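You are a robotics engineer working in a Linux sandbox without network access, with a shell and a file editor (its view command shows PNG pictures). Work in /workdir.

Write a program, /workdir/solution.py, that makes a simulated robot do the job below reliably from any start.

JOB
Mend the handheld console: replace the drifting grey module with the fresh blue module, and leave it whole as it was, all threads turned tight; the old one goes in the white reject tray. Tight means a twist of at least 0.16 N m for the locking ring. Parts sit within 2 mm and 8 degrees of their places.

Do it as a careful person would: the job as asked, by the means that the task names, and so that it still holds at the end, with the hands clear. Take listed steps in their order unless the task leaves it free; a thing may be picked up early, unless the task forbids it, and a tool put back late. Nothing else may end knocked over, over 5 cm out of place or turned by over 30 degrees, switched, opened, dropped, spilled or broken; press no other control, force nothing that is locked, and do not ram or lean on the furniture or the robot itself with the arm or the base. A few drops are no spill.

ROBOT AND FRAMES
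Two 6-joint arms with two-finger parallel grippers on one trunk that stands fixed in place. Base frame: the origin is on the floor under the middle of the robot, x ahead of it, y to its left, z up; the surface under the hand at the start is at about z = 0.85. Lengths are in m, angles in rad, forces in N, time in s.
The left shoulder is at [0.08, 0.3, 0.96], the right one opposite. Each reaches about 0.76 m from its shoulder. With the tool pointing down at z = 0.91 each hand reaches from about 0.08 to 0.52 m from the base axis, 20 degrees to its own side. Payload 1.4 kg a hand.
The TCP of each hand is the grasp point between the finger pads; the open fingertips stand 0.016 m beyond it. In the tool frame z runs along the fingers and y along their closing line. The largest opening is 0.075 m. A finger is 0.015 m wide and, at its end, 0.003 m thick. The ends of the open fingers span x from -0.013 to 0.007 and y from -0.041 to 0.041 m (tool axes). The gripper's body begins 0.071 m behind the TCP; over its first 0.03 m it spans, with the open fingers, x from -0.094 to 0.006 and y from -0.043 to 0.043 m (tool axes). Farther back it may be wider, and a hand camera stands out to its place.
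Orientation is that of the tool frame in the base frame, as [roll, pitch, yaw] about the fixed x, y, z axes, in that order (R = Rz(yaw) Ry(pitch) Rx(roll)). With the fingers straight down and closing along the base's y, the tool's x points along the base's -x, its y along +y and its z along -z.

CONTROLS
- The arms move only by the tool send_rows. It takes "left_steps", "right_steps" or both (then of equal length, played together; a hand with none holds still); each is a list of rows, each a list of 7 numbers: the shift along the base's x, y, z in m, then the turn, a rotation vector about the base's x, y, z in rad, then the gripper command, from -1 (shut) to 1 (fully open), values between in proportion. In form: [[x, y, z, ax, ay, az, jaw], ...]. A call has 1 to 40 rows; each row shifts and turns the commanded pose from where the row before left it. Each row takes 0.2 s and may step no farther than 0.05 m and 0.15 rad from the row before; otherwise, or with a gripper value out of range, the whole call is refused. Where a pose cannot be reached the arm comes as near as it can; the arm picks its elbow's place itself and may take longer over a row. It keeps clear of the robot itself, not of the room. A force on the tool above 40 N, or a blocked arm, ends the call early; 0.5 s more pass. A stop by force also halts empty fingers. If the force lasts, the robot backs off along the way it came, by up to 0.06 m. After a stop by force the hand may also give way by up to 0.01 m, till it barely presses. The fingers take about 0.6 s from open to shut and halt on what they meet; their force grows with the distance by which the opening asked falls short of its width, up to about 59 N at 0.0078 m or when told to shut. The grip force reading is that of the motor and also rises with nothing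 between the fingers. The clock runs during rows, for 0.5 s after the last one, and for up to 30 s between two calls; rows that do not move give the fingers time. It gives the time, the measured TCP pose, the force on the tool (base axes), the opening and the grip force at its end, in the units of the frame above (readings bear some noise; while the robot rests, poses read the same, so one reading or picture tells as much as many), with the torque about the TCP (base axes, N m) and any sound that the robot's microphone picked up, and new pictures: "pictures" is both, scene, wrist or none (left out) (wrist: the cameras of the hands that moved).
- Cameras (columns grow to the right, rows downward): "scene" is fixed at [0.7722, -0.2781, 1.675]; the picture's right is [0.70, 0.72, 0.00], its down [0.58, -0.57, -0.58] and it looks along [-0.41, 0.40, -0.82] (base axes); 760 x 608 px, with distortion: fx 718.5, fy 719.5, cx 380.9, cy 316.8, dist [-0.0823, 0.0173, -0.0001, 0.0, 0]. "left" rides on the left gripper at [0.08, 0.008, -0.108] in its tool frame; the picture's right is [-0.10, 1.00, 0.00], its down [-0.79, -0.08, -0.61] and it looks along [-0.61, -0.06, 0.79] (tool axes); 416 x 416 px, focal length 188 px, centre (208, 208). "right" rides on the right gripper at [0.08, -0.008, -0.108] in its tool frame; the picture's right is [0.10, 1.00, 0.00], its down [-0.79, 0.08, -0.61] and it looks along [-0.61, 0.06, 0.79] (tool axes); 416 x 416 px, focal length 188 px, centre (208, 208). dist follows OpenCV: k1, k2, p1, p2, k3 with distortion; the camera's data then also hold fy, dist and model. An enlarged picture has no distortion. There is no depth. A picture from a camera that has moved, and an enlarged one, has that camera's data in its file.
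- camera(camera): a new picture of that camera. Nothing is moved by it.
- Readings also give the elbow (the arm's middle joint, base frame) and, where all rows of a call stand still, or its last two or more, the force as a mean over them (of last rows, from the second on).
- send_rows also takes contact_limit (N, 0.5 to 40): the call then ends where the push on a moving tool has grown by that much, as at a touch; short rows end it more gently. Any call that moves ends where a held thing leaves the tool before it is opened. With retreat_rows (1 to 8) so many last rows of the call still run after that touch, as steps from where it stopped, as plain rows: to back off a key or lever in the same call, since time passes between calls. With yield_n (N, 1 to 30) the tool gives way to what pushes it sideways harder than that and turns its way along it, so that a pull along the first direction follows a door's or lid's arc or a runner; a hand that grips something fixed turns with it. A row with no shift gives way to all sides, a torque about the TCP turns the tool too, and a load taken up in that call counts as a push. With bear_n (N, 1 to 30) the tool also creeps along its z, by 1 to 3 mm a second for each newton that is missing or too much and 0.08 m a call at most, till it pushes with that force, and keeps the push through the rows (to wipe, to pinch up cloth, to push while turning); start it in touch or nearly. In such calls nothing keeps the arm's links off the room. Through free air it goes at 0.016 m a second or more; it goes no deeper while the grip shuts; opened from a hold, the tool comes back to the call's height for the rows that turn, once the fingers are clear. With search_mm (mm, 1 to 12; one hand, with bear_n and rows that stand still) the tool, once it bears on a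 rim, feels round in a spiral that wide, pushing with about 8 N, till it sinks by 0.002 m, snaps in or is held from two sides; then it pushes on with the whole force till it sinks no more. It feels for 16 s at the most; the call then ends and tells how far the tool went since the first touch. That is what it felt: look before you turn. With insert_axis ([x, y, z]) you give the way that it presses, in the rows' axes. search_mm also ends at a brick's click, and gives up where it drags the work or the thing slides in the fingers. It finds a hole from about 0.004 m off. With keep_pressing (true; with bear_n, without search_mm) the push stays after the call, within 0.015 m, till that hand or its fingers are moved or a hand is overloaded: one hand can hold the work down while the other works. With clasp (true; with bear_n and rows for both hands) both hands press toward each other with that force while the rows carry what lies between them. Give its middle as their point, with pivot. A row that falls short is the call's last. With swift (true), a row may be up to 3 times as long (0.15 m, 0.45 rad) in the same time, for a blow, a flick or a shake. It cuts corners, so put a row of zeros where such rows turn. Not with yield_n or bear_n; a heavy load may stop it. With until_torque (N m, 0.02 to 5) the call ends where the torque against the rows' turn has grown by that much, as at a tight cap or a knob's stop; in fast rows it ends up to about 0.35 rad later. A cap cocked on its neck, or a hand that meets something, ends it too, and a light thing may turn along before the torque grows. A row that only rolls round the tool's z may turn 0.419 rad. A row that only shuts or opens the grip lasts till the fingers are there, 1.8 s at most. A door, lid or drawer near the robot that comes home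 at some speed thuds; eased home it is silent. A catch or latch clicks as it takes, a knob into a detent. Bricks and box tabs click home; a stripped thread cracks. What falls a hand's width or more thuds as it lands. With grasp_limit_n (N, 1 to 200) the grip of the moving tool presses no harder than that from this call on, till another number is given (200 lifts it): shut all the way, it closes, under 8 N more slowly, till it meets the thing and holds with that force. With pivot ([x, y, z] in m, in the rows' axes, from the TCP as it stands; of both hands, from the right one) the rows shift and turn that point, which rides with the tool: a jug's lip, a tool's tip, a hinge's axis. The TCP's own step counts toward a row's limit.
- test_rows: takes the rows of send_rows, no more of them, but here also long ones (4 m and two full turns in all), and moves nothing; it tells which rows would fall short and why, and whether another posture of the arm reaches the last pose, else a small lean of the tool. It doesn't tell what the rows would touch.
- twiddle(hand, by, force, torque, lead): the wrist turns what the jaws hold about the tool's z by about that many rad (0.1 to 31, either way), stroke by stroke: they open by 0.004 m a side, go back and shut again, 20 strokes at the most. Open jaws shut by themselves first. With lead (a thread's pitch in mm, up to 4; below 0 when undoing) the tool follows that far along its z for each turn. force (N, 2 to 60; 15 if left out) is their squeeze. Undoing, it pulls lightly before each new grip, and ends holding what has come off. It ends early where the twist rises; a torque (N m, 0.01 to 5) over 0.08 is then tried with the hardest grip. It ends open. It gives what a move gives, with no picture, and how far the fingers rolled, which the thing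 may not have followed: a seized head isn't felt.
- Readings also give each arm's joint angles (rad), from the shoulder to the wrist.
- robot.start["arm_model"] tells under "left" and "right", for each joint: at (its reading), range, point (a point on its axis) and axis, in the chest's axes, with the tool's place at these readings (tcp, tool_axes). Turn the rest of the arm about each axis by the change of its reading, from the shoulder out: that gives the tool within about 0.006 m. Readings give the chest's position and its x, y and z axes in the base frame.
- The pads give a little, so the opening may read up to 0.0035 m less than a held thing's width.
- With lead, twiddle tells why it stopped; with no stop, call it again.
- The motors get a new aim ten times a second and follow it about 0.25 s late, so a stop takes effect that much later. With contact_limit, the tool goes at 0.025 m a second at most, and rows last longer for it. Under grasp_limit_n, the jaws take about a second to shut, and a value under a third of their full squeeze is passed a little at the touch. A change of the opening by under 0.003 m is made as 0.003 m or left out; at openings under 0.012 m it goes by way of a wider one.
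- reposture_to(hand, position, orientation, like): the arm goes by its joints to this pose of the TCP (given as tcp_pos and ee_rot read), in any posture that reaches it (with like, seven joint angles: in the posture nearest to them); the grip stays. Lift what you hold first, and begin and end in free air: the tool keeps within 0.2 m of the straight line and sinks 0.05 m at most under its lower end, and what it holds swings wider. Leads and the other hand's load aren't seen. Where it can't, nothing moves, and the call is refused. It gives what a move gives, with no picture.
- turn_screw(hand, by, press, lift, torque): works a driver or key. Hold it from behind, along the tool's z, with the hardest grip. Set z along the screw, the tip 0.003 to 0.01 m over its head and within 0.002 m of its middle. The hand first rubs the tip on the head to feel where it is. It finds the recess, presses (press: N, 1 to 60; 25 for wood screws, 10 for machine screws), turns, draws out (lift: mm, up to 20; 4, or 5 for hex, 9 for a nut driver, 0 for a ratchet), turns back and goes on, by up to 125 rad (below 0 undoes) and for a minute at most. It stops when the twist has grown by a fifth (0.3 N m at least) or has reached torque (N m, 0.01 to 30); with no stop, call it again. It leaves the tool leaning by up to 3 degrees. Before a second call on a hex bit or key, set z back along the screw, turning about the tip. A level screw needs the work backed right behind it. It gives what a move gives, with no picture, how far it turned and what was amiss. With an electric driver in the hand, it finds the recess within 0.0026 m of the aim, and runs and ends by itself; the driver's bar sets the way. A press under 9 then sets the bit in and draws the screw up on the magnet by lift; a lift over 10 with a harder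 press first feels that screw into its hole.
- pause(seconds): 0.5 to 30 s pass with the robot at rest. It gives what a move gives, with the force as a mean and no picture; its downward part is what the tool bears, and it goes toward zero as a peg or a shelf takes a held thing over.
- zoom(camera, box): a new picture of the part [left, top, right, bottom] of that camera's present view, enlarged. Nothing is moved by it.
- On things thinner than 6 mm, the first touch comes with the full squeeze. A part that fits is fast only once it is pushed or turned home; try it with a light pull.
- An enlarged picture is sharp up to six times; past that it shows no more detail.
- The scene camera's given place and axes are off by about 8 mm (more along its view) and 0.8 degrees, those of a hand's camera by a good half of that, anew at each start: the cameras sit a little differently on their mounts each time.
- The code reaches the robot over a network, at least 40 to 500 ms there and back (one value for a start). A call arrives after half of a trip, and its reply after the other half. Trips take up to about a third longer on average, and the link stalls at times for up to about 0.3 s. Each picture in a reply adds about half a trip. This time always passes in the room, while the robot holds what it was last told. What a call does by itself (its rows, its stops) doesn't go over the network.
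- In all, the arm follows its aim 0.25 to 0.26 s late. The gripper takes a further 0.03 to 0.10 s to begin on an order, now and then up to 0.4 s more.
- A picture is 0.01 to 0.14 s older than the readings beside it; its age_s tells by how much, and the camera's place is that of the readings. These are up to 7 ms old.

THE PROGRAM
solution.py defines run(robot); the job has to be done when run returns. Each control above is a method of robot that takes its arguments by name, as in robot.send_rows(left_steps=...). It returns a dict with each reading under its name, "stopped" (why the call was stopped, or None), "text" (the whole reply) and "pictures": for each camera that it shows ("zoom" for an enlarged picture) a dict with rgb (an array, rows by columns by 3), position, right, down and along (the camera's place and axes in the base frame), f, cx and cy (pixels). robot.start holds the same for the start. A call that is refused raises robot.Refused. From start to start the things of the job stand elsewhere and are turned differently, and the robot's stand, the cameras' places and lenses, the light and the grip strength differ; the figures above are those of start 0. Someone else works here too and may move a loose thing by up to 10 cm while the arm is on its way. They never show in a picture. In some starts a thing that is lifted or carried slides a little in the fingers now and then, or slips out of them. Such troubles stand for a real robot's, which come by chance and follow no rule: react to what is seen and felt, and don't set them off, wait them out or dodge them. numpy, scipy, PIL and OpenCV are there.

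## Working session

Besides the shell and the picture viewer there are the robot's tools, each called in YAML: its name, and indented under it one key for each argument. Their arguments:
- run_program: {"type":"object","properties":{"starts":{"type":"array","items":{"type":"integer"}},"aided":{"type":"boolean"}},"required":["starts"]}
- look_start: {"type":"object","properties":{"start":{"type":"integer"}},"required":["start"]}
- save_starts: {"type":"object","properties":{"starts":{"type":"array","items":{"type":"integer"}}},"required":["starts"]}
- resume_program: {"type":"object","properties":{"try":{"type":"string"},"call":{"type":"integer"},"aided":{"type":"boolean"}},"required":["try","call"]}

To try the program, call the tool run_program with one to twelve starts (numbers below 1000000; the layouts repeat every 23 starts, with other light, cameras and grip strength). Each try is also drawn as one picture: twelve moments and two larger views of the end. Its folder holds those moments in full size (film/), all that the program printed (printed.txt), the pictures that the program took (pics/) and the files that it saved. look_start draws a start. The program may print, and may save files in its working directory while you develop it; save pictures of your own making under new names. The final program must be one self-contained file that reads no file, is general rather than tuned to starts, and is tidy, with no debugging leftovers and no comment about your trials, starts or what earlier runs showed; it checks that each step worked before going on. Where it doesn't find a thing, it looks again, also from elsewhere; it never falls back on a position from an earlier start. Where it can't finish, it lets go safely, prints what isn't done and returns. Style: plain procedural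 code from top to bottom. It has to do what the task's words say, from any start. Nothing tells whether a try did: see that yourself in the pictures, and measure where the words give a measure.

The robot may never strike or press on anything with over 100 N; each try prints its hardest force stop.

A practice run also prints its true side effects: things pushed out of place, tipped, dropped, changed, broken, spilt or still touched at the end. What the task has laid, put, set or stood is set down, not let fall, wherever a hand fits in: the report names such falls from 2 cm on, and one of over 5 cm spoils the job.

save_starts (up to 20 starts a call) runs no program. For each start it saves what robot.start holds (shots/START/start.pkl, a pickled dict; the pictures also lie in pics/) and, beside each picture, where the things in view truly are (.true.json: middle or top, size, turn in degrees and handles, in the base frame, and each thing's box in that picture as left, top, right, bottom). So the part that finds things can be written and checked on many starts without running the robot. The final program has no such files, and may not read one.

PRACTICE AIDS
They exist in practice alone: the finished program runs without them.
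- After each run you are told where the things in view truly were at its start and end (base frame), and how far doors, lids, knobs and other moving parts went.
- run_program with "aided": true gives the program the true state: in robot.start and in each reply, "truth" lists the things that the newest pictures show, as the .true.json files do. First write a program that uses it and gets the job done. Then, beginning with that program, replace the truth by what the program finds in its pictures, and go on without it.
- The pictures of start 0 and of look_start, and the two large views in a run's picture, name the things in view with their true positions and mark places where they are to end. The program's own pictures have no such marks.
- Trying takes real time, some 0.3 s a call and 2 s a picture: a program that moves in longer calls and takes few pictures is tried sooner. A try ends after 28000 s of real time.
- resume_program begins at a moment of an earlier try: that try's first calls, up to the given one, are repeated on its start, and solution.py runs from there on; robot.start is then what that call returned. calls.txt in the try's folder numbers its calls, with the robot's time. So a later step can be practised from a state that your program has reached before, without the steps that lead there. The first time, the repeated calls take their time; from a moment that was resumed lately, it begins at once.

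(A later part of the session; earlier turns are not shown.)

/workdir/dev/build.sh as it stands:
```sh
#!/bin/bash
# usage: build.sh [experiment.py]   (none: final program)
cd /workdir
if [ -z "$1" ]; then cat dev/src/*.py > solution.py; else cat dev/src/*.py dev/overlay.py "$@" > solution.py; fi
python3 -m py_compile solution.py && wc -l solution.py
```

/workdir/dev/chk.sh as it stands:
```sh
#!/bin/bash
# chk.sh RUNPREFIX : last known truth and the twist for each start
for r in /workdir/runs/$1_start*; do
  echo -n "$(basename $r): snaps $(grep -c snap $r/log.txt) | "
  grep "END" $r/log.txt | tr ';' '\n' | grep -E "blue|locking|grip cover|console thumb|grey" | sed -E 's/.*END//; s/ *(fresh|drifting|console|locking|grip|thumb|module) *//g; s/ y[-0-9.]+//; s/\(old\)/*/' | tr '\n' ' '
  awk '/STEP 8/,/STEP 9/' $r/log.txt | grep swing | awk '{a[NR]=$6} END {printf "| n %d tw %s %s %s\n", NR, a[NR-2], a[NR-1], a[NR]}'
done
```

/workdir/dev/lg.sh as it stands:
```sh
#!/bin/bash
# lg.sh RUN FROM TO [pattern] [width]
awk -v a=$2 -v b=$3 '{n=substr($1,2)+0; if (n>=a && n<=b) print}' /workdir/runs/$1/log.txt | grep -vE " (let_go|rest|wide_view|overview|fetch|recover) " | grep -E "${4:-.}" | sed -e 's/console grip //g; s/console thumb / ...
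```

run_program:
  starts: [152,153,154,155,156,157,158,159,160,161,162,163]
  aided: true

```text
start 152: the program ran to its end; ended at 621 s after 327 calls; force stops 0; side effects: none; picture: runs/079_start152/film.png
truly, at the start (base frame, m): fresh blue module middle [0.33, -0.135, 0.861], turned -86.0 degrees; console grip cover middle [0.42, 0.111, 0.874], turned -90.0 degrees; console thumb cap middle [0.432, 0.111, 0.887], turned -90.0 degrees; white reject tray top [0.41, -0.185, 0.854], turned -90.0 degrees; spares tray middle [0.41, 0.225, 0.853], turned -90.0 degrees; white reject tray middle [0.41, -0.185, 0.853], turned -90.0 degrees; board brush middle [0.595, -0.2, 0.867], turned -10.0 degrees; sponge middle [0.6, 0.17, 0.866]; repair ticket middle [0.587, 0.45, 0.85], turned -90.0 degrees; handheld console middle [0.42, 0.02, 0.873], turned -90.0 degrees; ink pad middle [0.7, 0.445, 0.858], turned -90.0 degrees; flux-stained main board middle [0.613, -0.05, 0.854], turned -90.0 degrees; new joystick module middle [0.696, 0.122, 0.863], turned -90.0 degrees; board tray middle [0.655, -0.05, 0.856], turned -90.0 degrees; new joystick module middle [0.696, 0.084, 0.863], turned -90.0 degrees; parts tray middle [0.72, 0.12, 0.861], turned -90.0 degrees
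truly, at the end (base frame, m): fresh blue module middle [0.431, 0.11, 0.875], turned -90.0 degrees; console grip cover middle [0.419, 0.111, 0.874], turned -90.0 degrees; console thumb cap middle [0.431, 0.111, 0.887], turned -90.0 degrees; drifting grey module middle [0.411, -0.186, 0.865], turned -90.0 degrees; white reject tray top [0.41, -0.185, 0.854], turned -90.0 degrees; spares tray middle [0.41, 0.225, 0.853], turned -90.0 degrees; white reject tray middle [0.41, -0.185, 0.853], turned -90.0 degrees; board brush middle [0.595, -0.2, 0.867], turned -10.0 degrees; sponge middle [0.6, 0.17, 0.866]; handheld console middle [0.419, 0.02, 0.873], turned -90.0 degrees; flux-stained main board middle [0.613, -0.05, 0.854], turned -90.0 degrees; scrap tray middle [0.72, 0.25, 0.867], turned -90.0 degrees; new joystick module middle [0.696, 0.122, 0.863], turned -90.0 degrees; board tray middle [0.655, -0.05, 0.856], turned -90.0 degrees; new joystick module middle [0.696, 0.084, 0.863], turned -90.0 degrees; parts tray middle [0.72, 0.12, 0.861], turned -90.0 degrees
clock 621 calls 327 cpu 35 []

start 153: the program ran to its end; ended at 640 s after 352 calls; force stops 0; side effects: none; picture: runs/079_start153/film.png
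truly, at the start (base frame, m): fresh blue module middle [0.517, 0.078, 0.861], turned 69.0 degrees; console grip cover middle [0.42, 0.061, 0.874], turned -90.0 degrees; console thumb cap middle [0.432, 0.061, 0.887], turned -90.0 degrees; white reject tray top [0.41, -0.235, 0.854], turned -90.0 degrees; white reject tray middle [0.41, -0.235, 0.853], turned -90.0 degrees; spares tray middle [0.41, 0.175, 0.853], turned -90.0 degrees; board brush middle [0.595, -0.25, 0.867], turned -10.0 degrees; repair ticket middle [0.587, 0.4, 0.85], turned -90.0 degrees; rubber stamp middle [0.615, 0.285, 0.889], turned -90.0 degrees; handheld console middle [0.42, -0.03, 0.873], turned -90.0 degrees; sponge middle [0.6, 0.12, 0.866]; flux-stained main board middle [0.613, -0.1, 0.854], turned -90.0 degrees; board tray middle [0.655, -0.1, 0.856], turned -90.0 degrees; scrap tray middle [0.72, 0.2, 0.867], turned -90.0 degrees; new joystick module middle [0.696, 0.11, 0.863], turned -90.0 degrees; unsoldered main board middle [0.701, -0.1, 0.854], turned -90.0 degrees
truly, at the end (base frame, m): fresh blue module middle [0.43, 0.06, 0.875], turned -90.0 degrees; console grip cover middle [0.418, 0.061, 0.874], turned -90.0 degrees; console thumb cap middle [0.43, 0.061, 0.887], turned -89.0 degrees; drifting grey module middle [0.412, -0.236, 0.865], turned -89.0 degrees; white reject tray top [0.41, -0.235, 0.854], turned -90.0 degrees; white reject tray middle [0.41, -0.235, 0.853], turned -90.0 degrees; spares tray middle [0.41, 0.175, 0.853], turned -90.0 degrees; board brush middle [0.595, -0.25, 0.867], turned -10.0 degrees; rubber stamp middle [0.615, 0.285, 0.889], turned -90.0 degrees; handheld console middle [0.419, -0.03, 0.873], turned -90.0 degrees; sponge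 middle [0.6, 0.12, 0.866]; flux-stained main board middle [0.613, -0.1, 0.854], turned -90.0 degrees; board tray middle [0.655, -0.1, 0.856], turned -90.0 degrees; scrap tray middle [0.72, 0.2, 0.867], turned -90.0 degrees; unsoldered main board middle [0.701, -0.1, 0.854], turned -90.0 degrees; new joystick module middle [0.696, 0.11, 0.863], turned -90.0 degrees
clock 640 calls 352 cpu 41 ['the grey module was not where it should be@138']

start 154: the program ran to its end; ended at 684 s after 347 calls; force stops 0; side effects: none; picture: runs/079_start154/film.png
truly, at the start (base frame, m): fresh blue module middle [0.336, 0.139, 0.861], turned -115.0 degrees; console grip cover middle [0.42, 0.111, 0.874], turned -90.0 degrees; console thumb cap middle [0.432, 0.111, 0.887], turned -90.0 degrees; white reject tray top [0.41, -0.185, 0.854], turned -90.0 degrees; spares tray middle [0.41, 0.225, 0.853], turned -90.0 degrees; white reject tray middle [0.41, -0.185, 0.853], turned -90.0 degrees; rubber stamp middle [0.615, 0.335, 0.889], turned -90.0 degrees; board brush middle [0.595, -0.2, 0.867], turned -10.0 degrees; sponge middle [0.6, 0.17, 0.866]; repair ticket middle [0.587, 0.45, 0.85], turned -90.0 degrees; handheld console middle [0.42, 0.02, 0.873], turned -90.0 degrees; flux-stained main board middle [0.613, -0.05, 0.854], turned -90.0 degrees; board tray middle [0.655, -0.05, 0.856], turned -90.0 degrees; parts tray middle [0.72, 0.12, 0.861], turned -90.0 degrees; new thumb cap middle [0.742, 0.16, 0.861], turned -90.0 degrees; new thumb cap middle [0.742, 0.122, 0.861], turned -90.0 degrees
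truly, at the end (base frame, m): fresh blue module middle [0.429, 0.111, 0.875], turned -89.0 degrees; locking ring middle [0.429, 0.112, 0.872], turned -40.0 degrees; console grip cover middle [0.417, 0.112, 0.874], turned -89.0 degrees; console thumb cap middle [0.429, 0.112, 0.887], turned -89.0 degrees; drifting grey module middle [0.41, -0.185, 0.865], turned -90.0 degrees; white reject tray top [0.41, -0.185, 0.854], turned -90.0 degrees; spares tray middle [0.41, 0.225, 0.853], turned -90.0 degrees; white reject tray middle [0.41, -0.185, 0.853], turned -90.0 degrees; rubber stamp middle [0.615, 0.335, 0.889], turned -90.0 degrees; board brush middle [0.595, -0.2, 0.867], turned -10.0 degrees; repair ticket middle [0.587, 0.45, 0.85], turned -90.0 degrees; sponge middle [0.6, 0.17, 0.866]; handheld console middle [0.418, 0.021, 0.873], turned -89.0 degrees; ink pad middle [0.7, 0.445, 0.858], turned -90.0 degrees; flux-stained main board middle [0.613, -0.05, 0.854], turned -90.0 degrees; scrap tray middle [0.72, 0.25, 0.867], turned -90.0 degrees
clock 684 calls 347 cpu 33 []

start 155: the program ran to its end; ended at 637 s after 334 calls; force stops 0; side effects: none; picture: runs/079_start155/film.png
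truly, at the start (base frame, m): fresh blue module middle [0.377, 0.031, 0.861], turned -139.0 degrees; console grip cover middle [0.47, 0.111, 0.874], turned -90.0 degrees; console thumb cap middle [0.482, 0.111, 0.887], turned -90.0 degrees; white reject tray top [0.46, -0.185, 0.854], turned -90.0 degrees; spares tray middle [0.46, 0.225, 0.853], turned -90.0 degrees; white reject tray middle [0.46, -0.185, 0.853], turned -90.0 degrees; board brush middle [0.645, -0.2, 0.867], turned -10.0 degrees; rubber stamp middle [0.665, 0.335, 0.889], turned -90.0 degrees; sponge middle [0.65, 0.17, 0.866]; repair ticket middle [0.637, 0.45, 0.85], turned -90.0 degrees; handheld console middle [0.47, 0.02, 0.873], turned -90.0 degrees; flux-stained main board middle [0.663, -0.05, 0.854], turned -90.0 degrees; ink pad middle [0.75, 0.445, 0.858], turned -90.0 degrees; new joystick module middle [0.746, 0.16, 0.863], turned -90.0 degrees; scrap tray middle [0.77, 0.25, 0.867], turned -90.0 degrees; worn joystick module middle [0.773, 0.272, 0.863], turned -90.0 degrees
truly, at the end (base frame, m): fresh blue module middle [0.48, 0.112, 0.875], turned -89.0 degrees; console grip cover middle [0.468, 0.113, 0.874], turned -90.0 degrees; console thumb cap middle [0.48, 0.113, 0.887], turned -88.0 degrees; drifting grey module middle [0.459, -0.184, 0.865], turned -91.0 degrees; white reject tray top [0.46, -0.185, 0.854], turned -90.0 degrees; spares tray middle [0.46, 0.225, 0.853], turned -90.0 degrees; white reject tray middle [0.46, -0.185, 0.853], turned -90.0 degrees; rubber stamp middle [0.665, 0.335, 0.889], turned -90.0 degrees; repair ticket middle [0.637, 0.45, 0.85], turned -90.0 degrees; board brush middle [0.645, -0.2, 0.867], turned -10.0 degrees; sponge middle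 [0.65, 0.17, 0.866]; handheld console middle [0.469, 0.022, 0.873], turned -90.0 degrees; ink pad middle [0.75, 0.445, 0.858], turned -90.0 degrees; flux-stained main board middle [0.663, -0.05, 0.854], turned -90.0 degrees; scrap tray middle [0.77, 0.25, 0.867], turned -90.0 degrees; worn joystick module middle [0.773, 0.272, 0.863], turned -90.0 degrees
clock 636 calls 334 cpu 34 []

start 156: the program ran to its end; ended at 667 s after 362 calls; force stops 0; side effects: none; picture: runs/079_start156/film.png
truly, at the start (base frame, m): fresh blue module middle [0.383, 0.072, 0.861], turned 85.0 degrees; console grip cover middle [0.47, 0.161, 0.874], turned -90.0 degrees; console thumb cap middle [0.482, 0.161, 0.887], turned -90.0 degrees; white reject tray top [0.46, -0.135, 0.854], turned -90.0 degrees; spares tray middle [0.46, 0.275, 0.853], turned -90.0 degrees; white reject tray middle [0.46, -0.135, 0.853], turned -90.0 degrees; handheld console middle [0.47, 0.07, 0.873], turned -90.0 degrees; sponge middle [0.65, 0.22, 0.866]; rubber stamp middle [0.665, 0.385, 0.889], turned -90.0 degrees; board brush middle [0.645, -0.15, 0.867], turned -10.0 degrees; repair ticket middle [0.637, 0.5, 0.85], turned -90.0 degrees; ink pad middle [0.75, 0.495, 0.858], turned -90.0 degrees; flux-stained main board middle [0.663, 0.0, 0.854], turned -90.0 degrees; parts tray middle [0.77, 0.17, 0.861], turned -90.0 degrees; new thumb cap middle [0.792, 0.21, 0.861], turned -90.0 degrees; new thumb cap middle [0.792, 0.172, 0.861], turned -90.0 degrees
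truly, at the end (base frame, m): fresh blue module middle [0.481, 0.16, 0.875], turned -90.0 degrees; console grip cover middle [0.469, 0.161, 0.874], turned -90.0 degrees; console thumb cap middle [0.481, 0.161, 0.887], turned -91.0 degrees; drifting grey module middle [0.458, -0.136, 0.865], turned -90.0 degrees; white reject tray top [0.46, -0.135, 0.854], turned -90.0 degrees; spares tray middle [0.46, 0.275, 0.853], turned -90.0 degrees; white reject tray middle [0.46, -0.135, 0.853], turned -90.0 degrees; handheld console middle [0.469, 0.07, 0.873], turned -90.0 degrees; sponge middle [0.65, 0.22, 0.866]; rubber stamp middle [0.665, 0.385, 0.889], turned -90.0 degrees; board brush middle [0.645, -0.15, 0.867], turned -10.0 degrees; scrap tray middle [0.77, 0.3, 0.867], turned -90.0 degrees; ink pad middle [0.75, 0.495, 0.858], turned -90.0 degrees
clock 667 calls 362 cpu 35 []

start 157: the program ran to its end; ended at 587 s after 328 calls; force stops 0; side effects: none; picture: runs/079_start157/film.png
truly, at the start (base frame, m): fresh blue module middle [0.406, 0.371, 0.861], turned 5.0 degrees; console grip cover middle [0.47, 0.161, 0.874], turned -90.0 degrees; console thumb cap middle [0.482, 0.161, 0.887], turned -90.0 degrees; white reject tray top [0.46, -0.135, 0.854], turned -90.0 degrees; spares tray middle [0.46, 0.275, 0.853], turned -90.0 degrees; white reject tray middle [0.46, -0.135, 0.853], turned -90.0 degrees; handheld console middle [0.47, 0.07, 0.873], turned -90.0 degrees; sponge middle [0.65, 0.22, 0.866]; rubber stamp middle [0.665, 0.385, 0.889], turned -90.0 degrees; board brush middle [0.645, -0.15, 0.867], turned -10.0 degrees; repair ticket middle [0.637, 0.5, 0.85], turned -90.0 degrees; new joystick module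 middle [0.746, 0.21, 0.863], turned -90.0 degrees; new joystick module middle [0.746, 0.172, 0.863], turned -90.0 degrees; scrap tray middle [0.77, 0.3, 0.867], turned -90.0 degrees; worn joystick module middle [0.773, 0.283, 0.863], turned -50.0 degrees; worn joystick module middle [0.773, 0.322, 0.863], turned -90.0 degrees
truly, at the end (base frame, m): fresh blue module middle [0.483, 0.161, 0.875], turned -90.0 degrees; locking ring middle [0.483, 0.162, 0.872], turned -36.0 degrees; console grip cover middle [0.471, 0.162, 0.874], turned -90.0 degrees; console thumb cap middle [0.483, 0.162, 0.887], turned -91.0 degrees; drifting grey module middle [0.46, -0.137, 0.865], turned -91.0 degrees; white reject tray top [0.46, -0.135, 0.854], turned -90.0 degrees; spares tray middle [0.46, 0.275, 0.853], turned -90.0 degrees; white reject tray middle [0.46, -0.135, 0.853], turned -90.0 degrees; handheld console middle [0.471, 0.071, 0.873], turned -90.0 degrees; sponge middle [0.65, 0.22, 0.866]; rubber stamp middle [0.665, 0.385, 0.889], turned -90.0 degrees; board brush middle [0.645, -0.15, 0.867], turned -10.0 degrees; repair ticket middle [0.637, 0.5, 0.85], turned -90.0 degrees; new joystick module middle [0.746, 0.21, 0.863], turned -90.0 degrees; scrap tray middle [0.77, 0.3, 0.867], turned -90.0 degrees; ink pad middle [0.75, 0.495, 0.858], turned -90.0 degrees
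clock 587 calls 328 cpu 34 []

start 158: the program ran to its end; ended at 595 s after 345 calls; force stops 0; side effects: none; picture: runs/079_start158/film.png
truly, at the start (base frame, m): fresh blue module middle [0.522, 0.098, 0.861], turned -120.0 degrees; console grip cover middle [0.42, 0.111, 0.874], turned -90.0 degrees; console thumb cap middle [0.432, 0.111, 0.887], turned -90.0 degrees; white reject tray top [0.41, -0.185, 0.854], turned -90.0 degrees; spares tray middle [0.41, 0.225, 0.853], turned -90.0 degrees; white reject tray middle [0.41, -0.185, 0.853], turned -90.0 degrees; board brush middle [0.595, -0.2, 0.867], turned -10.0 degrees; sponge middle [0.6, 0.17, 0.866]; repair ticket middle [0.587, 0.45, 0.85], turned -90.0 degrees; handheld console middle [0.42, 0.02, 0.873], turned -90.0 degrees; flux-stained main board middle [0.613, -0.05, 0.854], turned -90.0 degrees; new joystick module middle [0.696, 0.122, 0.863], turned -90.0 degrees; board tray middle [0.655, -0.05, 0.856], turned -90.0 degrees; new joystick module middle [0.696, 0.084, 0.863], turned -90.0 degrees; parts tray middle [0.72, 0.12, 0.861], turned -90.0 degrees; unsoldered main board middle [0.701, -0.05, 0.854], turned -90.0 degrees
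truly, at the end (base frame, m): fresh blue module middle [0.427, 0.111, 0.875], turned -89.0 degrees; console grip cover middle [0.415, 0.112, 0.874], turned -89.0 degrees; console thumb cap middle [0.427, 0.112, 0.887], turned -91.0 degrees; drifting grey module middle [0.412, -0.185, 0.865], turned -89.0 degrees; white reject tray top [0.41, -0.185, 0.854], turned -90.0 degrees; spares tray middle [0.41, 0.225, 0.853], turned -90.0 degrees; white reject tray middle [0.41, -0.185, 0.853], turned -90.0 degrees; rubber stamp middle [0.615, 0.335, 0.889], turned -90.0 degrees; board brush middle [0.595, -0.2, 0.867], turned -10.0 degrees; repair ticket middle [0.587, 0.45, 0.85], turned -90.0 degrees; sponge middle [0.6, 0.17, 0.866]; handheld console middle [0.418, 0.021, 0.873], turned -89.0 degrees; ink pad middle [0.7, 0.445, 0.858], turned -90.0 degrees; flux-stained main board middle [0.613, -0.05, 0.854], turned -90.0 degrees; worn joystick module middle [0.723, 0.272, 0.863], turned -90.0 degrees; scrap tray middle [0.72, 0.25, 0.867], turned -90.0 degrees
clock 595 calls 345 cpu 35 []

start 159: the program ran to its end; ended at 648 s after 354 calls; force stops 0; side effects: none; picture: runs/079_start159/film.png
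truly, at the start (base frame, m): fresh blue module middle [0.501, 0.031, 0.861], turned 111.0 degrees; console grip cover middle [0.42, 0.111, 0.874], turned -90.0 degrees; console thumb cap middle [0.432, 0.111, 0.887], turned -90.0 degrees; white reject tray top [0.41, -0.185, 0.854], turned -90.0 degrees; spares tray middle [0.41, 0.225, 0.853], turned -90.0 degrees; white reject tray middle [0.41, -0.185, 0.853], turned -90.0 degrees; board brush middle [0.595, -0.2, 0.867], turned -10.0 degrees; sponge middle [0.6, 0.17, 0.866]; repair ticket middle [0.587, 0.45, 0.85], turned -90.0 degrees; handheld console middle [0.42, 0.02, 0.873], turned -90.0 degrees; ink pad middle [0.7, 0.445, 0.858], turned -90.0 degrees; scrap tray middle [0.72, 0.25, 0.867], turned -90.0 degrees; flux-stained main board middle [0.613, -0.05, 0.854], turned -90.0 degrees; new joystick module middle [0.696, 0.16, 0.863], turned -90.0 degrees; new joystick module middle [0.696, 0.122, 0.863], turned -90.0 degrees; board tray middle [0.655, -0.05, 0.856], turned -90.0 degrees
truly, at the end (base frame, m): fresh blue module middle [0.432, 0.112, 0.875], turned -90.0 degrees; console grip cover middle [0.42, 0.113, 0.874], turned -90.0 degrees; console thumb cap middle [0.432, 0.113, 0.887], turned -82.0 degrees; drifting grey module middle [0.41, -0.185, 0.865], turned -89.0 degrees; white reject tray top [0.41, -0.185, 0.854], turned -90.0 degrees; spares tray middle [0.41, 0.225, 0.853], turned -90.0 degrees; white reject tray middle [0.41, -0.185, 0.853], turned -90.0 degrees; rubber stamp middle [0.615, 0.335, 0.889], turned -90.0 degrees; board brush middle [0.595, -0.2, 0.867], turned -10.0 degrees; sponge middle [0.6, 0.17, 0.866]; handheld console middle [0.42, 0.022, 0.873],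 turned -90.0 degrees; ink pad middle [0.7, 0.445, 0.858], turned -90.0 degrees; flux-stained main board middle [0.613, -0.05, 0.854], turned -90.0 degrees; worn joystick module middle [0.723, 0.272, 0.863], turned -90.0 degrees; scrap tray middle [0.72, 0.25, 0.867], turned -90.0 degrees; new joystick module middle [0.696, 0.16, 0.863], turned -90.0 degrees
clock 648 calls 354 cpu 36 []

start 160: the program ran to its end; ended at 636 s after 343 calls; force stops 0; side effects: none; picture: runs/079_start160/film.png
truly, at the start (base frame, m): fresh blue module middle [0.328, -0.115, 0.861], turned 155.0 degrees; console grip cover middle [0.42, 0.011, 0.874], turned -90.0 degrees; console thumb cap middle [0.432, 0.011, 0.887], turned -90.0 degrees; white reject tray top [0.41, -0.285, 0.854], turned -90.0 degrees; white reject tray middle [0.41, -0.285, 0.853], turned -90.0 degrees; spares tray middle [0.41, 0.125, 0.853], turned -90.0 degrees; board brush middle [0.595, -0.3, 0.867], turned -10.0 degrees; repair ticket middle [0.587, 0.35, 0.85], turned -90.0 degrees; handheld console middle [0.42, -0.08, 0.873], turned -90.0 degrees; rubber stamp middle [0.615, 0.235, 0.889], turned -90.0 degrees; flux-stained main board middle [0.613, -0.15, 0.854], turned -90.0 degrees; ink pad middle [0.7, 0.345, 0.858], turned -90.0 degrees; board tray middle [0.655, -0.15, 0.856], turned -90.0 degrees; sponge middle [0.6, 0.07, 0.866]; unsoldered main board middle [0.701, -0.15, 0.854], turned -90.0 degrees; worn joystick module middle [0.723, 0.172, 0.863], turned -90.0 degrees
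truly, at the end (base frame, m): fresh blue module middle [0.431, 0.012, 0.875], turned -90.0 degrees; locking ring middle [0.431, 0.013, 0.872], turned -121.0 degrees; console grip cover middle [0.419, 0.014, 0.874], turned -90.0 degrees; console thumb cap middle [0.431, 0.013, 0.887], turned -88.0 degrees; drifting grey module middle [0.41, -0.285, 0.865], turned -90.0 degrees; white reject tray top [0.41, -0.285, 0.854], turned -90.0 degrees; white reject tray middle [0.41, -0.285, 0.853], turned -90.0 degrees; spares tray middle [0.41, 0.125, 0.853], turned -90.0 degrees; handheld console middle [0.419, -0.078, 0.873], turned -90.0 degrees; board brush middle [0.595, -0.3, 0.867], turned -10.0 degrees; repair ticket middle [0.587, 0.35, 0.85], turned -90.0 degrees; rubber stamp middle [0.615, 0.235, 0.889], turned -90.0 degrees; flux-stained main board middle [0.613, -0.15, 0.854], turned -90.0 degrees; ink pad middle [0.7, 0.345, 0.858], turned -90.0 degrees; board tray middle [0.655, -0.15, 0.856], turned -90.0 degrees; sponge middle [0.6, 0.07, 0.866]
clock 636 calls 343 cpu 36 ['the grey module was not where it should be@137']

start 161: the program ran to its end; ended at 703 s after 379 calls; force stops 0; side effects: none; picture: runs/079_start161/film.png
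truly, at the start (base frame, m): fresh blue module middle [0.521, 0.292, 0.861], turned 77.0 degrees; console grip cover middle [0.42, 0.111, 0.874], turned -90.0 degrees; console thumb cap middle [0.432, 0.111, 0.887], turned -90.0 degrees; white reject tray top [0.41, -0.185, 0.854], turned -90.0 degrees; spares tray middle [0.41, 0.225, 0.853], turned -90.0 degrees; white reject tray middle [0.41, -0.185, 0.853], turned -90.0 degrees; rubber stamp middle [0.615, 0.335, 0.889], turned -90.0 degrees; board brush middle [0.595, -0.2, 0.867], turned -10.0 degrees; sponge middle [0.6, 0.17, 0.866]; repair ticket middle [0.587, 0.45, 0.85], turned -90.0 degrees; handheld console middle [0.42, 0.02, 0.873], turned -90.0 degrees; ink pad middle [0.7, 0.445, 0.858], turned -90.0 degrees; scrap tray middle [0.72, 0.25, 0.867], turned -90.0 degrees; worn joystick module middle [0.723, 0.272, 0.863], turned -90.0 degrees; flux-stained main board middle [0.613, -0.05, 0.854], turned -90.0 degrees; new joystick module middle [0.696, 0.16, 0.863], turned -90.0 degrees
truly, at the end (base frame, m): console grip cover middle [0.418, 0.112, 0.874], turned -90.0 degrees; console thumb cap middle [0.43, 0.112, 0.887], turned -79.0 degrees; drifting grey module middle [0.411, -0.186, 0.865], turned -90.0 degrees; white reject tray top [0.41, -0.185, 0.854], turned -90.0 degrees; spares tray middle [0.41, 0.225, 0.853], turned -90.0 degrees; white reject tray middle [0.41, -0.185, 0.853], turned -90.0 degrees; rubber stamp middle [0.615, 0.335, 0.889], turned -90.0 degrees; board brush middle [0.595, -0.2, 0.867], turned -10.0 degrees; repair ticket middle [0.587, 0.45, 0.85], turned -90.0 degrees; sponge middle [0.6, 0.17, 0.866]; handheld console middle [0.419, 0.021, 0.873], turned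 -90.0 degrees; ink pad middle [0.7, 0.445, 0.858], turned -90.0 degrees; flux-stained main board middle [0.613, -0.05, 0.854], turned -90.0 degrees; worn joystick module middle [0.723, 0.272, 0.863], turned -90.0 degrees; scrap tray middle [0.72, 0.25, 0.867], turned -90.0 degrees; new joystick module middle [0.696, 0.16, 0.863], turned -90.0 degrees
clock 703 calls 379 cpu 38 ['the grip cover was not where it should be@322']

start 162: the program ran to its end; ended at 862 s after 440 calls; force stops 0; side effects: none; picture: runs/079_start162/film.png
truly, at the start (base frame, m): fresh blue module middle [0.372, 0.084, 0.861], turned 9.0 degrees; console grip cover middle [0.47, 0.111, 0.874], turned -90.0 degrees; console thumb cap middle [0.482, 0.111, 0.887], turned -90.0 degrees; white reject tray top [0.46, -0.185, 0.854], turned -90.0 degrees; spares tray middle [0.46, 0.225, 0.853], turned -90.0 degrees; white reject tray middle [0.46, -0.185, 0.853], turned -90.0 degrees; board brush middle [0.645, -0.2, 0.867], turned -10.0 degrees; repair ticket middle [0.637, 0.45, 0.85], turned -90.0 degrees; sponge middle [0.65, 0.17, 0.866]; handheld console middle [0.47, 0.02, 0.873], turned -90.0 degrees; flux-stained main board middle [0.663, -0.05, 0.854], turned -90.0 degrees; ink pad middle [0.75, 0.445, 0.858], turned -90.0 degrees; board tray middle [0.705, -0.05, 0.856], turned -90.0 degrees; parts tray middle [0.77, 0.12, 0.861], turned -90.0 degrees; new thumb cap middle [0.792, 0.16, 0.861], turned -90.0 degrees; flux brush middle [0.818, -0.3, 0.855], turned -88.0 degrees
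truly, at the end (base frame, m): fresh blue module middle [0.481, 0.106, 0.875], turned -87.0 degrees; locking ring middle [0.481, 0.107, 0.872], turned -39.0 degrees; console grip cover middle [0.469, 0.107, 0.874], turned -88.0 degrees; console thumb cap middle [0.481, 0.107, 0.887], turned -99.0 degrees; drifting grey module middle [0.46, -0.185, 0.865], turned -90.0 degrees; white reject tray top [0.46, -0.186, 0.854], turned -90.0 degrees; spares tray middle [0.46, 0.225, 0.853], turned -90.0 degrees; white reject tray middle [0.46, -0.186, 0.853], turned -90.0 degrees; rubber stamp middle [0.665, 0.335, 0.889], turned -90.0 degrees; board brush middle [0.645, -0.2, 0.867], turned -10.0 degrees; repair ticket middle [0.637, 0.45, 0.85], turned -90.0 degrees; sponge middle [0.65, 0.17, 0.866]; handheld console middle [0.473, 0.016, 0.873], turned -88.0 degrees; ink pad middle [0.75, 0.445, 0.858], turned -90.0 degrees; flux-stained main board middle [0.663, -0.05, 0.854], turned -90.0 degrees; scrap tray middle [0.77, 0.25, 0.867], turned -90.0 degrees
clock 862 calls 440 cpu 159 ['stopped in row 17 (right hand): the held thing left the tool; the commanded pose is now the measured one@151']

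start 163: the program ran to its end; ended at 615 s after 337 calls; force stops 0; side effects: none; picture: runs/079_start163/film.png
truly, at the start (base frame, m): fresh blue module middle [0.445, 0.32, 0.861], turned 119.0 degrees; console grip cover middle [0.47, 0.111, 0.874], turned -90.0 degrees; console thumb cap middle [0.482, 0.111, 0.887], turned -90.0 degrees; white reject tray top [0.46, -0.185, 0.854], turned -90.0 degrees; spares tray middle [0.46, 0.225, 0.853], turned -90.0 degrees; white reject tray middle [0.46, -0.185, 0.853], turned -90.0 degrees; board brush middle [0.645, -0.2, 0.867], turned -10.0 degrees; sponge middle [0.65, 0.17, 0.866]; handheld console middle [0.47, 0.02, 0.873], turned -90.0 degrees; flux-stained main board middle [0.663, -0.05, 0.854], turned -90.0 degrees; scrap tray middle [0.77, 0.25, 0.867], turned -90.0 degrees; board tray middle [0.705, -0.05, 0.856], turned -90.0 degrees; parts tray middle [0.77, 0.12, 0.861], turned -90.0 degrees; new thumb cap middle [0.792, 0.16, 0.861], turned -90.0 degrees; flux brush middle [0.818, -0.3, 0.855], turned -88.0 degrees; unsoldered main board middle [0.751, -0.05, 0.854], turned -90.0 degrees
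truly, at the end (base frame, m): fresh blue module middle [0.48, 0.111, 0.875], turned -89.0 degrees; locking ring middle [0.48, 0.112, 0.872], turned -118.0 degrees; console grip cover middle [0.468, 0.112, 0.874], turned -90.0 degrees; console thumb cap middle [0.48, 0.112, 0.887], turned -92.0 degrees; drifting grey module middle [0.457, -0.187, 0.865], turned -89.0 degrees; white reject tray top [0.46, -0.185, 0.854], turned -90.0 degrees; spares tray middle [0.46, 0.225, 0.853], turned -90.0 degrees; white reject tray middle [0.46, -0.185, 0.853], turned -90.0 degrees; board brush middle [0.645, -0.2, 0.867], turned -10.0 degrees; rubber stamp middle [0.665, 0.335, 0.889], turned -90.0 degrees; repair ticket middle [0.637, 0.45, 0.85], turned -90.0 degrees; sponge middle [0.65, 0.17, 0.866]; handheld console middle [0.469, 0.021, 0.873], turned -89.0 degrees; ink pad middle [0.75, 0.445, 0.858], turned -90.0 degrees; flux-stained main board middle [0.663, -0.05, 0.854], turned -90.0 degrees; scrap tray middle [0.77, 0.25, 0.867], turned -90.0 degrees
clock 615 calls 337 cpu 35 []
```

```bash
cd /workdir; dev/chk.sh 079; dev/lg.sh 079_start162 140 260 "TROUBLE|>>|STEP|locate|note_place|set_down|search|move_over|take_hold|see_in" 260
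```

```text
079_start152: snaps 3 | blue[431, 110, 875] t0* cover [419, 111, 874] t0* cap [431, 111, 887] t0* ring [431, 111, 872] t0* grey[411, -186, 865] t0* | n 66 tw 0.34 0.33 0.38
079_start153: snaps 3 | blue[430, 60, 875] t0* cover [418, 61, 874] t0* cap [430, 61, 887] t0* ring [430, 61, 872] t0* grey[412, -236, 865] t0* | n 65 tw 0.31 0.34 0.38
079_start154: snaps 3 | blue[429, 111, 875] t0* cover [417, 112, 874] t0* cap [429, 112, 887] t0* ring [429, 112, 872] t0* grey[410, -185, 865] t0* | n 72 tw 0.25 0.40 0.63
079_start155: snaps 3 | blue[480, 112, 875] t0* cover [468, 113, 874] t0* cap [480, 113, 887] t0* ring [480, 113, 872] t0* grey[459, -184, 865] t0* | n 65 tw 0.30 0.35 0.36
079_start156: snaps 3 | blue[481, 160, 875] t0* cover [469, 161, 874] t0* cap [481, 161, 887] t0* ring [481, 161, 872] t0* grey[458, -136, 865] t0* | n 73 tw 0.30 0.31 0.45
079_start157: snaps 3 | blue[483, 161, 875] t0* cover [471, 162, 874] t0* cap [483, 162, 887] t0* ring [483, 162, 872] t0* grey[460, -137, 865] t0* | n 63 tw 0.33 0.37 0.37
079_start158: snaps 3 | blue[427, 111, 875] t0* cover [415, 112, 874] t0* cap [427, 112, 887] t0* ring [427, 112, 872] t0* grey[412, -185, 865] t0* | n 66 tw 0.31 0.34 0.33
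079_start159: snaps 3 | blue[432, 112, 875] t0* cover [420, 113, 874] t0* cap [432, 113, 887] t0* ring [432, 113, 872] t0* grey[410, -185, 865] t0* | n 71 tw 0.21 0.26 0.48
079_start160: snaps 3 | blue[431, 12, 875] t0* cover [419, 14, 874] t0* cap [431, 13, 887] t0* ring [431, 13, 872] t0* grey[410, -285, 865] t0* | n 68 tw 0.26 0.36 0.42
079_start161: snaps 3 | blue[430, 111, 875] t0* cover [418, 112, 874] t0* cap [430, 112, 887] t0* ring [430, 112, 872] t0* grey[411, -186, 865] t0* | n 74 tw 0.28 0.33 0.53
079_start162: snaps 3 | blue[481, 106, 875] t0* cover [469, 107, 874] t0* cap [481, 107, 887] t0* ring [481, 107, 872] t0* grey[460, -185, 865] t0* | n 71 tw 0.26 0.34 0.41
079_start163: snaps 3 | blue[480, 111, 875] t0* cover [468, 112, 874] t0* cap [480, 112, 887] t0* ring [480, 112, 872] t0* grey[457, -187, 865] t0* | n 65 tw 0.32 0.34 0.36
[140 281] note_place grey module (382.9 3.2 851.5 | -0.2 -0.1 0.7) | blue module [372, 84, 861] y9.0 t0; grey module [381, 7, 861] y-89.0 t0
[140 281] locate grey module True (382.9 3.2 851.5 | 0.0 0.0 0.7) | blue module [372, 84, 861] y9.0 t0; grey module [381, 7, 861] y-89.0 t0
[140 281] set_down (382.6 -2.4 850.0 | 0.0 0.0 -0.3)
[140 281] ==== STEP 5 put the grey module in the reject tray | blue module [372, 84, 861] y9.0 t0; cover [474, 426, 860] y-90.0 t0; cap [491, 317, 859] y-90.0 t0; console [470, 20, 873] y-90.0 t0; locking ring [413, 329, 858] y54.0 t0(old); grey module [381, 7
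[145 293] note_place grey module (382.0 6.3 851.2 | 0.4 -0.1 0.7) | blue module [372, 84, 861] y9.0 t0; grey module [381, 7, 861] y-89.0 t0
[145 293] locate grey module True (382.0 6.3 851.2 | 0.0 0.0 0.7) | blue module [372, 84, 861] y9.0 t0; grey module [381, 7, 861] y-89.0 t0
[148 298] take_hold r pads [382.4 6.2 865.9] w 17.9 F 0.7
[150 299] see_in_hand True r pads [382.1 5. 879.6] w 17.9 F -0.8 part (381.4 6.2 865.2 | 1.0 -0.5 1.0) hold (0.8 -0.9 14.3 | -1.1 -13.4 -0.3) | blue module [372, 84, 861] y9.0 t0; grey module [380, 7, 875] y-89.0 t0
[151 303] >> stopped in row 17 (right hand): the held thing left the tool; the commanded pose is now the measured one stopped in row 17 (right hand): the held thing left the tool; the commanded pose is now the measured one
[151 303] !! TROUBLE in carry : stopped in row 17 (right hand): the held thing left the tool; the commanded pose is now the measured one | blue module [372, 84, 861] y9.0 t0(old); cover [474, 426, 860] y-90.0 t0(old); cap [491, 317, 859] y-90.0 t0(old); consol
[180 410] note_place grey module (440.2 -185.4 864.6 | -178.6 82.3 -178.9) | blue module [372, 84, 861] y9.0 t0; grey module [449, -181, 863] y-90.0 t98
[180 410] search ['grey module'] None
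[185 444] note_place grey module (438.5 -183.8 865.3 | -179.5 82.6 -179.9) | blue module [372, 84, 861] y9.0 t0; grey module [449, -181, 863] y-90.0 t98
[185 444] locate grey module True (438.5 -183.8 865.3 | -179.5 82.6 -179.9) | blue module [372, 84, 861] y9.0 t0; grey module [449, -181, 863] y-90.0 t98
[188 449] take_hold r pads [ 454.3 -184.2 865.3] w 17.9 F -0.3
[190 451] see_in_hand True r pads [ 453.3 -184.6 880.4] w 17.9 F -1.7 part (437.0 -183.6 880.6 | 178.2 83.1 178.0) hold (-1.8 -1.0 16.2 | 177.8 -80.3 -178.0) | blue module [372, 84, 861] y9.0 t0; grey module [448, -182, 878] y-90.0 t98
[192 456] see_in_hand True r pads [382.6 12.5 868.9] w 17.9 F -1.2 part (381.7 -3.9 869.4 | 176.6 82.2 -93.0) hold (-1.8 -1.0 16.3 | 176.3 -80.2 -176.6) | blue module [372, 84, 861] y9.0 t0; grey module [380, 11, 865] y0.0 t99
[196 461] note_place grey module (383.5 -3.0 863.4 | 179.2 83.1 -91.1) | blue module [372, 84, 861] y9.0 t0; grey module [382, 12, 859] y0.0 t98
[196 461] locate grey module True (383.5 -3.0 863.4 | 179.2 83.1 -91.1) | blue module [372, 84, 861] y9.0 t0; grey module [382, 12, 859] y0.0 t98
[196 461] set_down (382.4 -2.9 860.9 | -178.6 82.3 -88.6)
[196 461] move_over ['grey module', 'right'] None
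[201 475] note_place grey module (382.6 -2.6 862.4 | -175.7 81.8 -86.1) | blue module [372, 84, 861] y9.0 t0; grey module [382, 12, 859] y0.0 t98
[201 475] locate grey module True (382.6 -2.6 862.4 | -175.7 81.8 -86.1) | blue module [372, 84, 861] y9.0 t0; grey module [382, 12, 859] y0.0 t98
[204 480] take_hold l pads [382.8 12.1 860.7] w 17.9 F -0.6
[206 481] see_in_hand True l pads [382.2 12.4 873.1] w 17.9 F -0.9 part (380.0 -2.3 874.7 | 176.8 82.4 -94.4) hold (-0.4 -1.9 14.8 | 1.5 54.5 -179.7) | blue module [372, 84, 861] y9.0 t0; grey module [379, 11, 872] y-3.0 t98
[208 489] see_in_hand True l pads [375.7 -54. 875.2] w 17.9 F -0.9 part (381.2 -51.5 861.3 | 0.7 24.3 -135.8) hold (-0.5 -1.9 15.0 | 4.9 54.7 -176.9) | blue module [372, 84, 861] y9.0 t0; grey module [376, -50, 869] y134.0 t25
[212 495] note_place grey module (381.7 -52.2 852.4 | 0.6 -0.3 -137.2) | blue module [372, 84, 861] y9.0 t0; grey module [380, -47, 861] y133.0 t0
[212 495] locate grey module True (381.7 -52.2 852.4 | 0.0 0.0 -137.2) | blue module [372, 84, 861] y9.0 t0; grey module [380, -47, 861] y133.0 t0
[212 495] set_down (382.3 -52.9 854.2 | 0.0 24.0 -134.9)
[212 495] move_over ['grey module', 'right'] None
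[215 505] note_place grey module (381.9 -48.1 851.0 | 0.1 0.1 -137.1) | blue module [372, 84, 861] y9.0 t0; grey module [380, -47, 861] y133.0 t0
[215 505] locate grey module True (381.9 -48.1 851.0 | 0.0 0.0 -137.1) | blue module [372, 84, 861] y9.0 t0; grey module [380, -47, 861] y133.0 t0
[218 510] take_hold r pads [381.8 -47.9 866.2] w 14.7 F 0.4
[220 511] see_in_hand True r pads [382.7 -47.1 881.5] w 14.7 F -0.9 part (383.3 -45.9 866.2 | 0.3 1.3 -136.9) hold (0.9 0.6 15.3 | -1.3 -13.9 90.0) | blue module [372, 84, 861] y9.0 t0; grey module [382, -45, 876] y133.0 t1
[222 518] see_in_hand True r pads [381.5 -51.6 880.4] w 14.7 F -0.8 part (380.4 -52.2 865.0 | -0.3 0.2 0.1) hold (1.0 0.5 15.4 | -1.0 -14.1 89.9) | blue module [372, 84, 861] y9.0 t0; grey module [378, -49, 875] y-90.0 t1
[226 523] note_place grey module (380.3 -52.2 850.9 | 0.3 0.0 0.3) | blue module [372, 84, 861] y9.0 t0; grey module [378, -49, 861] y-90.0 t0
[226 523] locate grey module True (380.3 -52.2 850.9 | 0.0 0.0 0.3) | blue module [372, 84, 861] y9.0 t0; grey module [378, -49, 861] y-90.0 t0
[226 523] set_down (381.7 -52.2 852.4 | 0.0 0.0 0.0)
[226 523] move_over ['grey module', 'right'] None
[228 529] note_place grey module (378.7 -50.1 850.6 | 0.2 -0.1 0.3) | blue module [372, 84, 861] y9.0 t0; grey module [378, -49, 861] y-90.0 t0
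[228 529] locate grey module True (378.7 -50.1 850.6 | 0.0 0.0 0.3) | blue module [372, 84, 861] y9.0 t0; grey module [378, -49, 861] y-90.0 t0
[231 534] take_hold r pads [378.4 -51.8 865.4] w 17.9 F 0.4
[233 536] see_in_hand True r pads [378.4 -51.9 879.1] w 17.9 F 0.3 part (378.5 -51.0 864.4 | -0.3 -0.4 0.9) hold (0.0 -1.0 14.7 | 0.1 -13.2 -0.9) | blue module [372, 84, 861] y9.0 t0; grey module [378, -50, 875] y-89.0 t1
[235 540] see_in_hand True r pads [ 461.7 -187.4 881. ] w 17.9 F -0.3 part (461.8 -186.5 866.2 | -0.2 0.2 -0.2) hold (-0.1 -1.0 14.8 | 0.2 -13.3 -0.6) | blue module [372, 84, 861] y9.0 t0; grey module [461, -184, 877] y-90.0 t1
[239 545] note_place grey module (461.0 -186.4 853.7 | -0.0 -0.2 0.2) | blue module [372, 84, 861] y9.0 t0; grey module [460, -185, 865] y-90.0 t0
[239 545] locate grey module True (461.0 -186.4 853.7 | 0.0 0.0 0.2) | blue module [372, 84, 861] y9.0 t0; grey module [460, -185, 865] y-90.0 t0
[239 545] set_down (461.4 -187.6 854.0 | 0.0 0.0 0.0)
[242 548] note_place grey module (461.3 -186.8 853.5 | 0.3 -0.1 0.4) | blue module [372, 84, 861] y9.0 t0; grey module [460, -185, 865] y-90.0 t0
[242 548] locate grey module True (461.3 -186.8 853.5 | 0.0 0.0 0.4) | blue module [372, 84, 861] y9.0 t0; grey module [460, -185, 865] y-90.0 t0
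[242 548] ==== STEP 6 put on the blue module | blue module [372, 84, 861] y9.0 t0; cover [474, 426, 860] y-90.0 t0; cap [491, 317, 859] y-90.0 t0; console [473, 16, 873] y-87.0 t0; locking ring [413, 329, 858] y54.0 t0; grey module [460, -185, 865] y-90.0 t0; 
[246 552] note_place blue module (373.6 80.2 851.9 | 0.1 -0.0 99.0) | blue module [372, 84, 861] y9.0 t0; grey module [460, -185, 865] y-90.0 t0
[246 552] search ['blue module'] None
[248 556] note_place blue module (372.8 79.2 851.9 | 0.0 0.2 99.0) | blue module [372, 84, 861] y9.0 t0; grey module [460, -185, 865] y-90.0 t0
[248 556] locate blue module True (372.8 79.2 851.9 | 0.0 0.0 99.0) | blue module [372, 84, 861] y9.0 t0; grey module [460, -185, 865] y-90.0 t0
[251 560] take_hold l pads [371.6 80.3 866.4] w 14.7 F -0.6
[253 562] see_in_hand True l pads [372.2 79.9 881.3] w 14.7 F -0.5 part (373.5 78.0 866.4 | 0.7 0.6 98.6) hold (1.9 1.2 14.9 | 0.8 -14.5 -89.5) | blue module [373, 82, 876] y9.0 t1; grey module [460, -185, 865] y-90.0 t0
[255 568] see_in_hand True l pads [375. 81.2 877.8] w 14.7 F -1.4 part (372.9 79.9 862.8 | -0.4 0.8 -0.2) hold (1.9 1.2 15.0 | 1.2 -14.1 -89.5) | blue module [371, 80, 872] y-90.0 t1; grey module [460, -185, 865] y-90.0 t0
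[259 573] note_place blue module (372.7 80.5 851.4 | 0.1 -0.2 0.5) | blue module [371, 82, 861] y-89.0 t0; grey module [460, -185, 865] y-90.0 t0
[259 573] locate blue module True (372.7 80.5 851.4 | 0.0 0.0 0.5) | blue module [371, 82, 861] y-89.0 t0; grey module [460, -185, 865] y-90.0 t0
[259 573] set_down (373.6 80.2 851.9 | 0.0 0.0 -0.0)
[259 573] move_over ['blue module', 'left'] None
```

```bash
cd /workdir; dev/build.sh; cmp solution.py dev/final_079.py && echo same
```

```text
1686 solution.py
same
```

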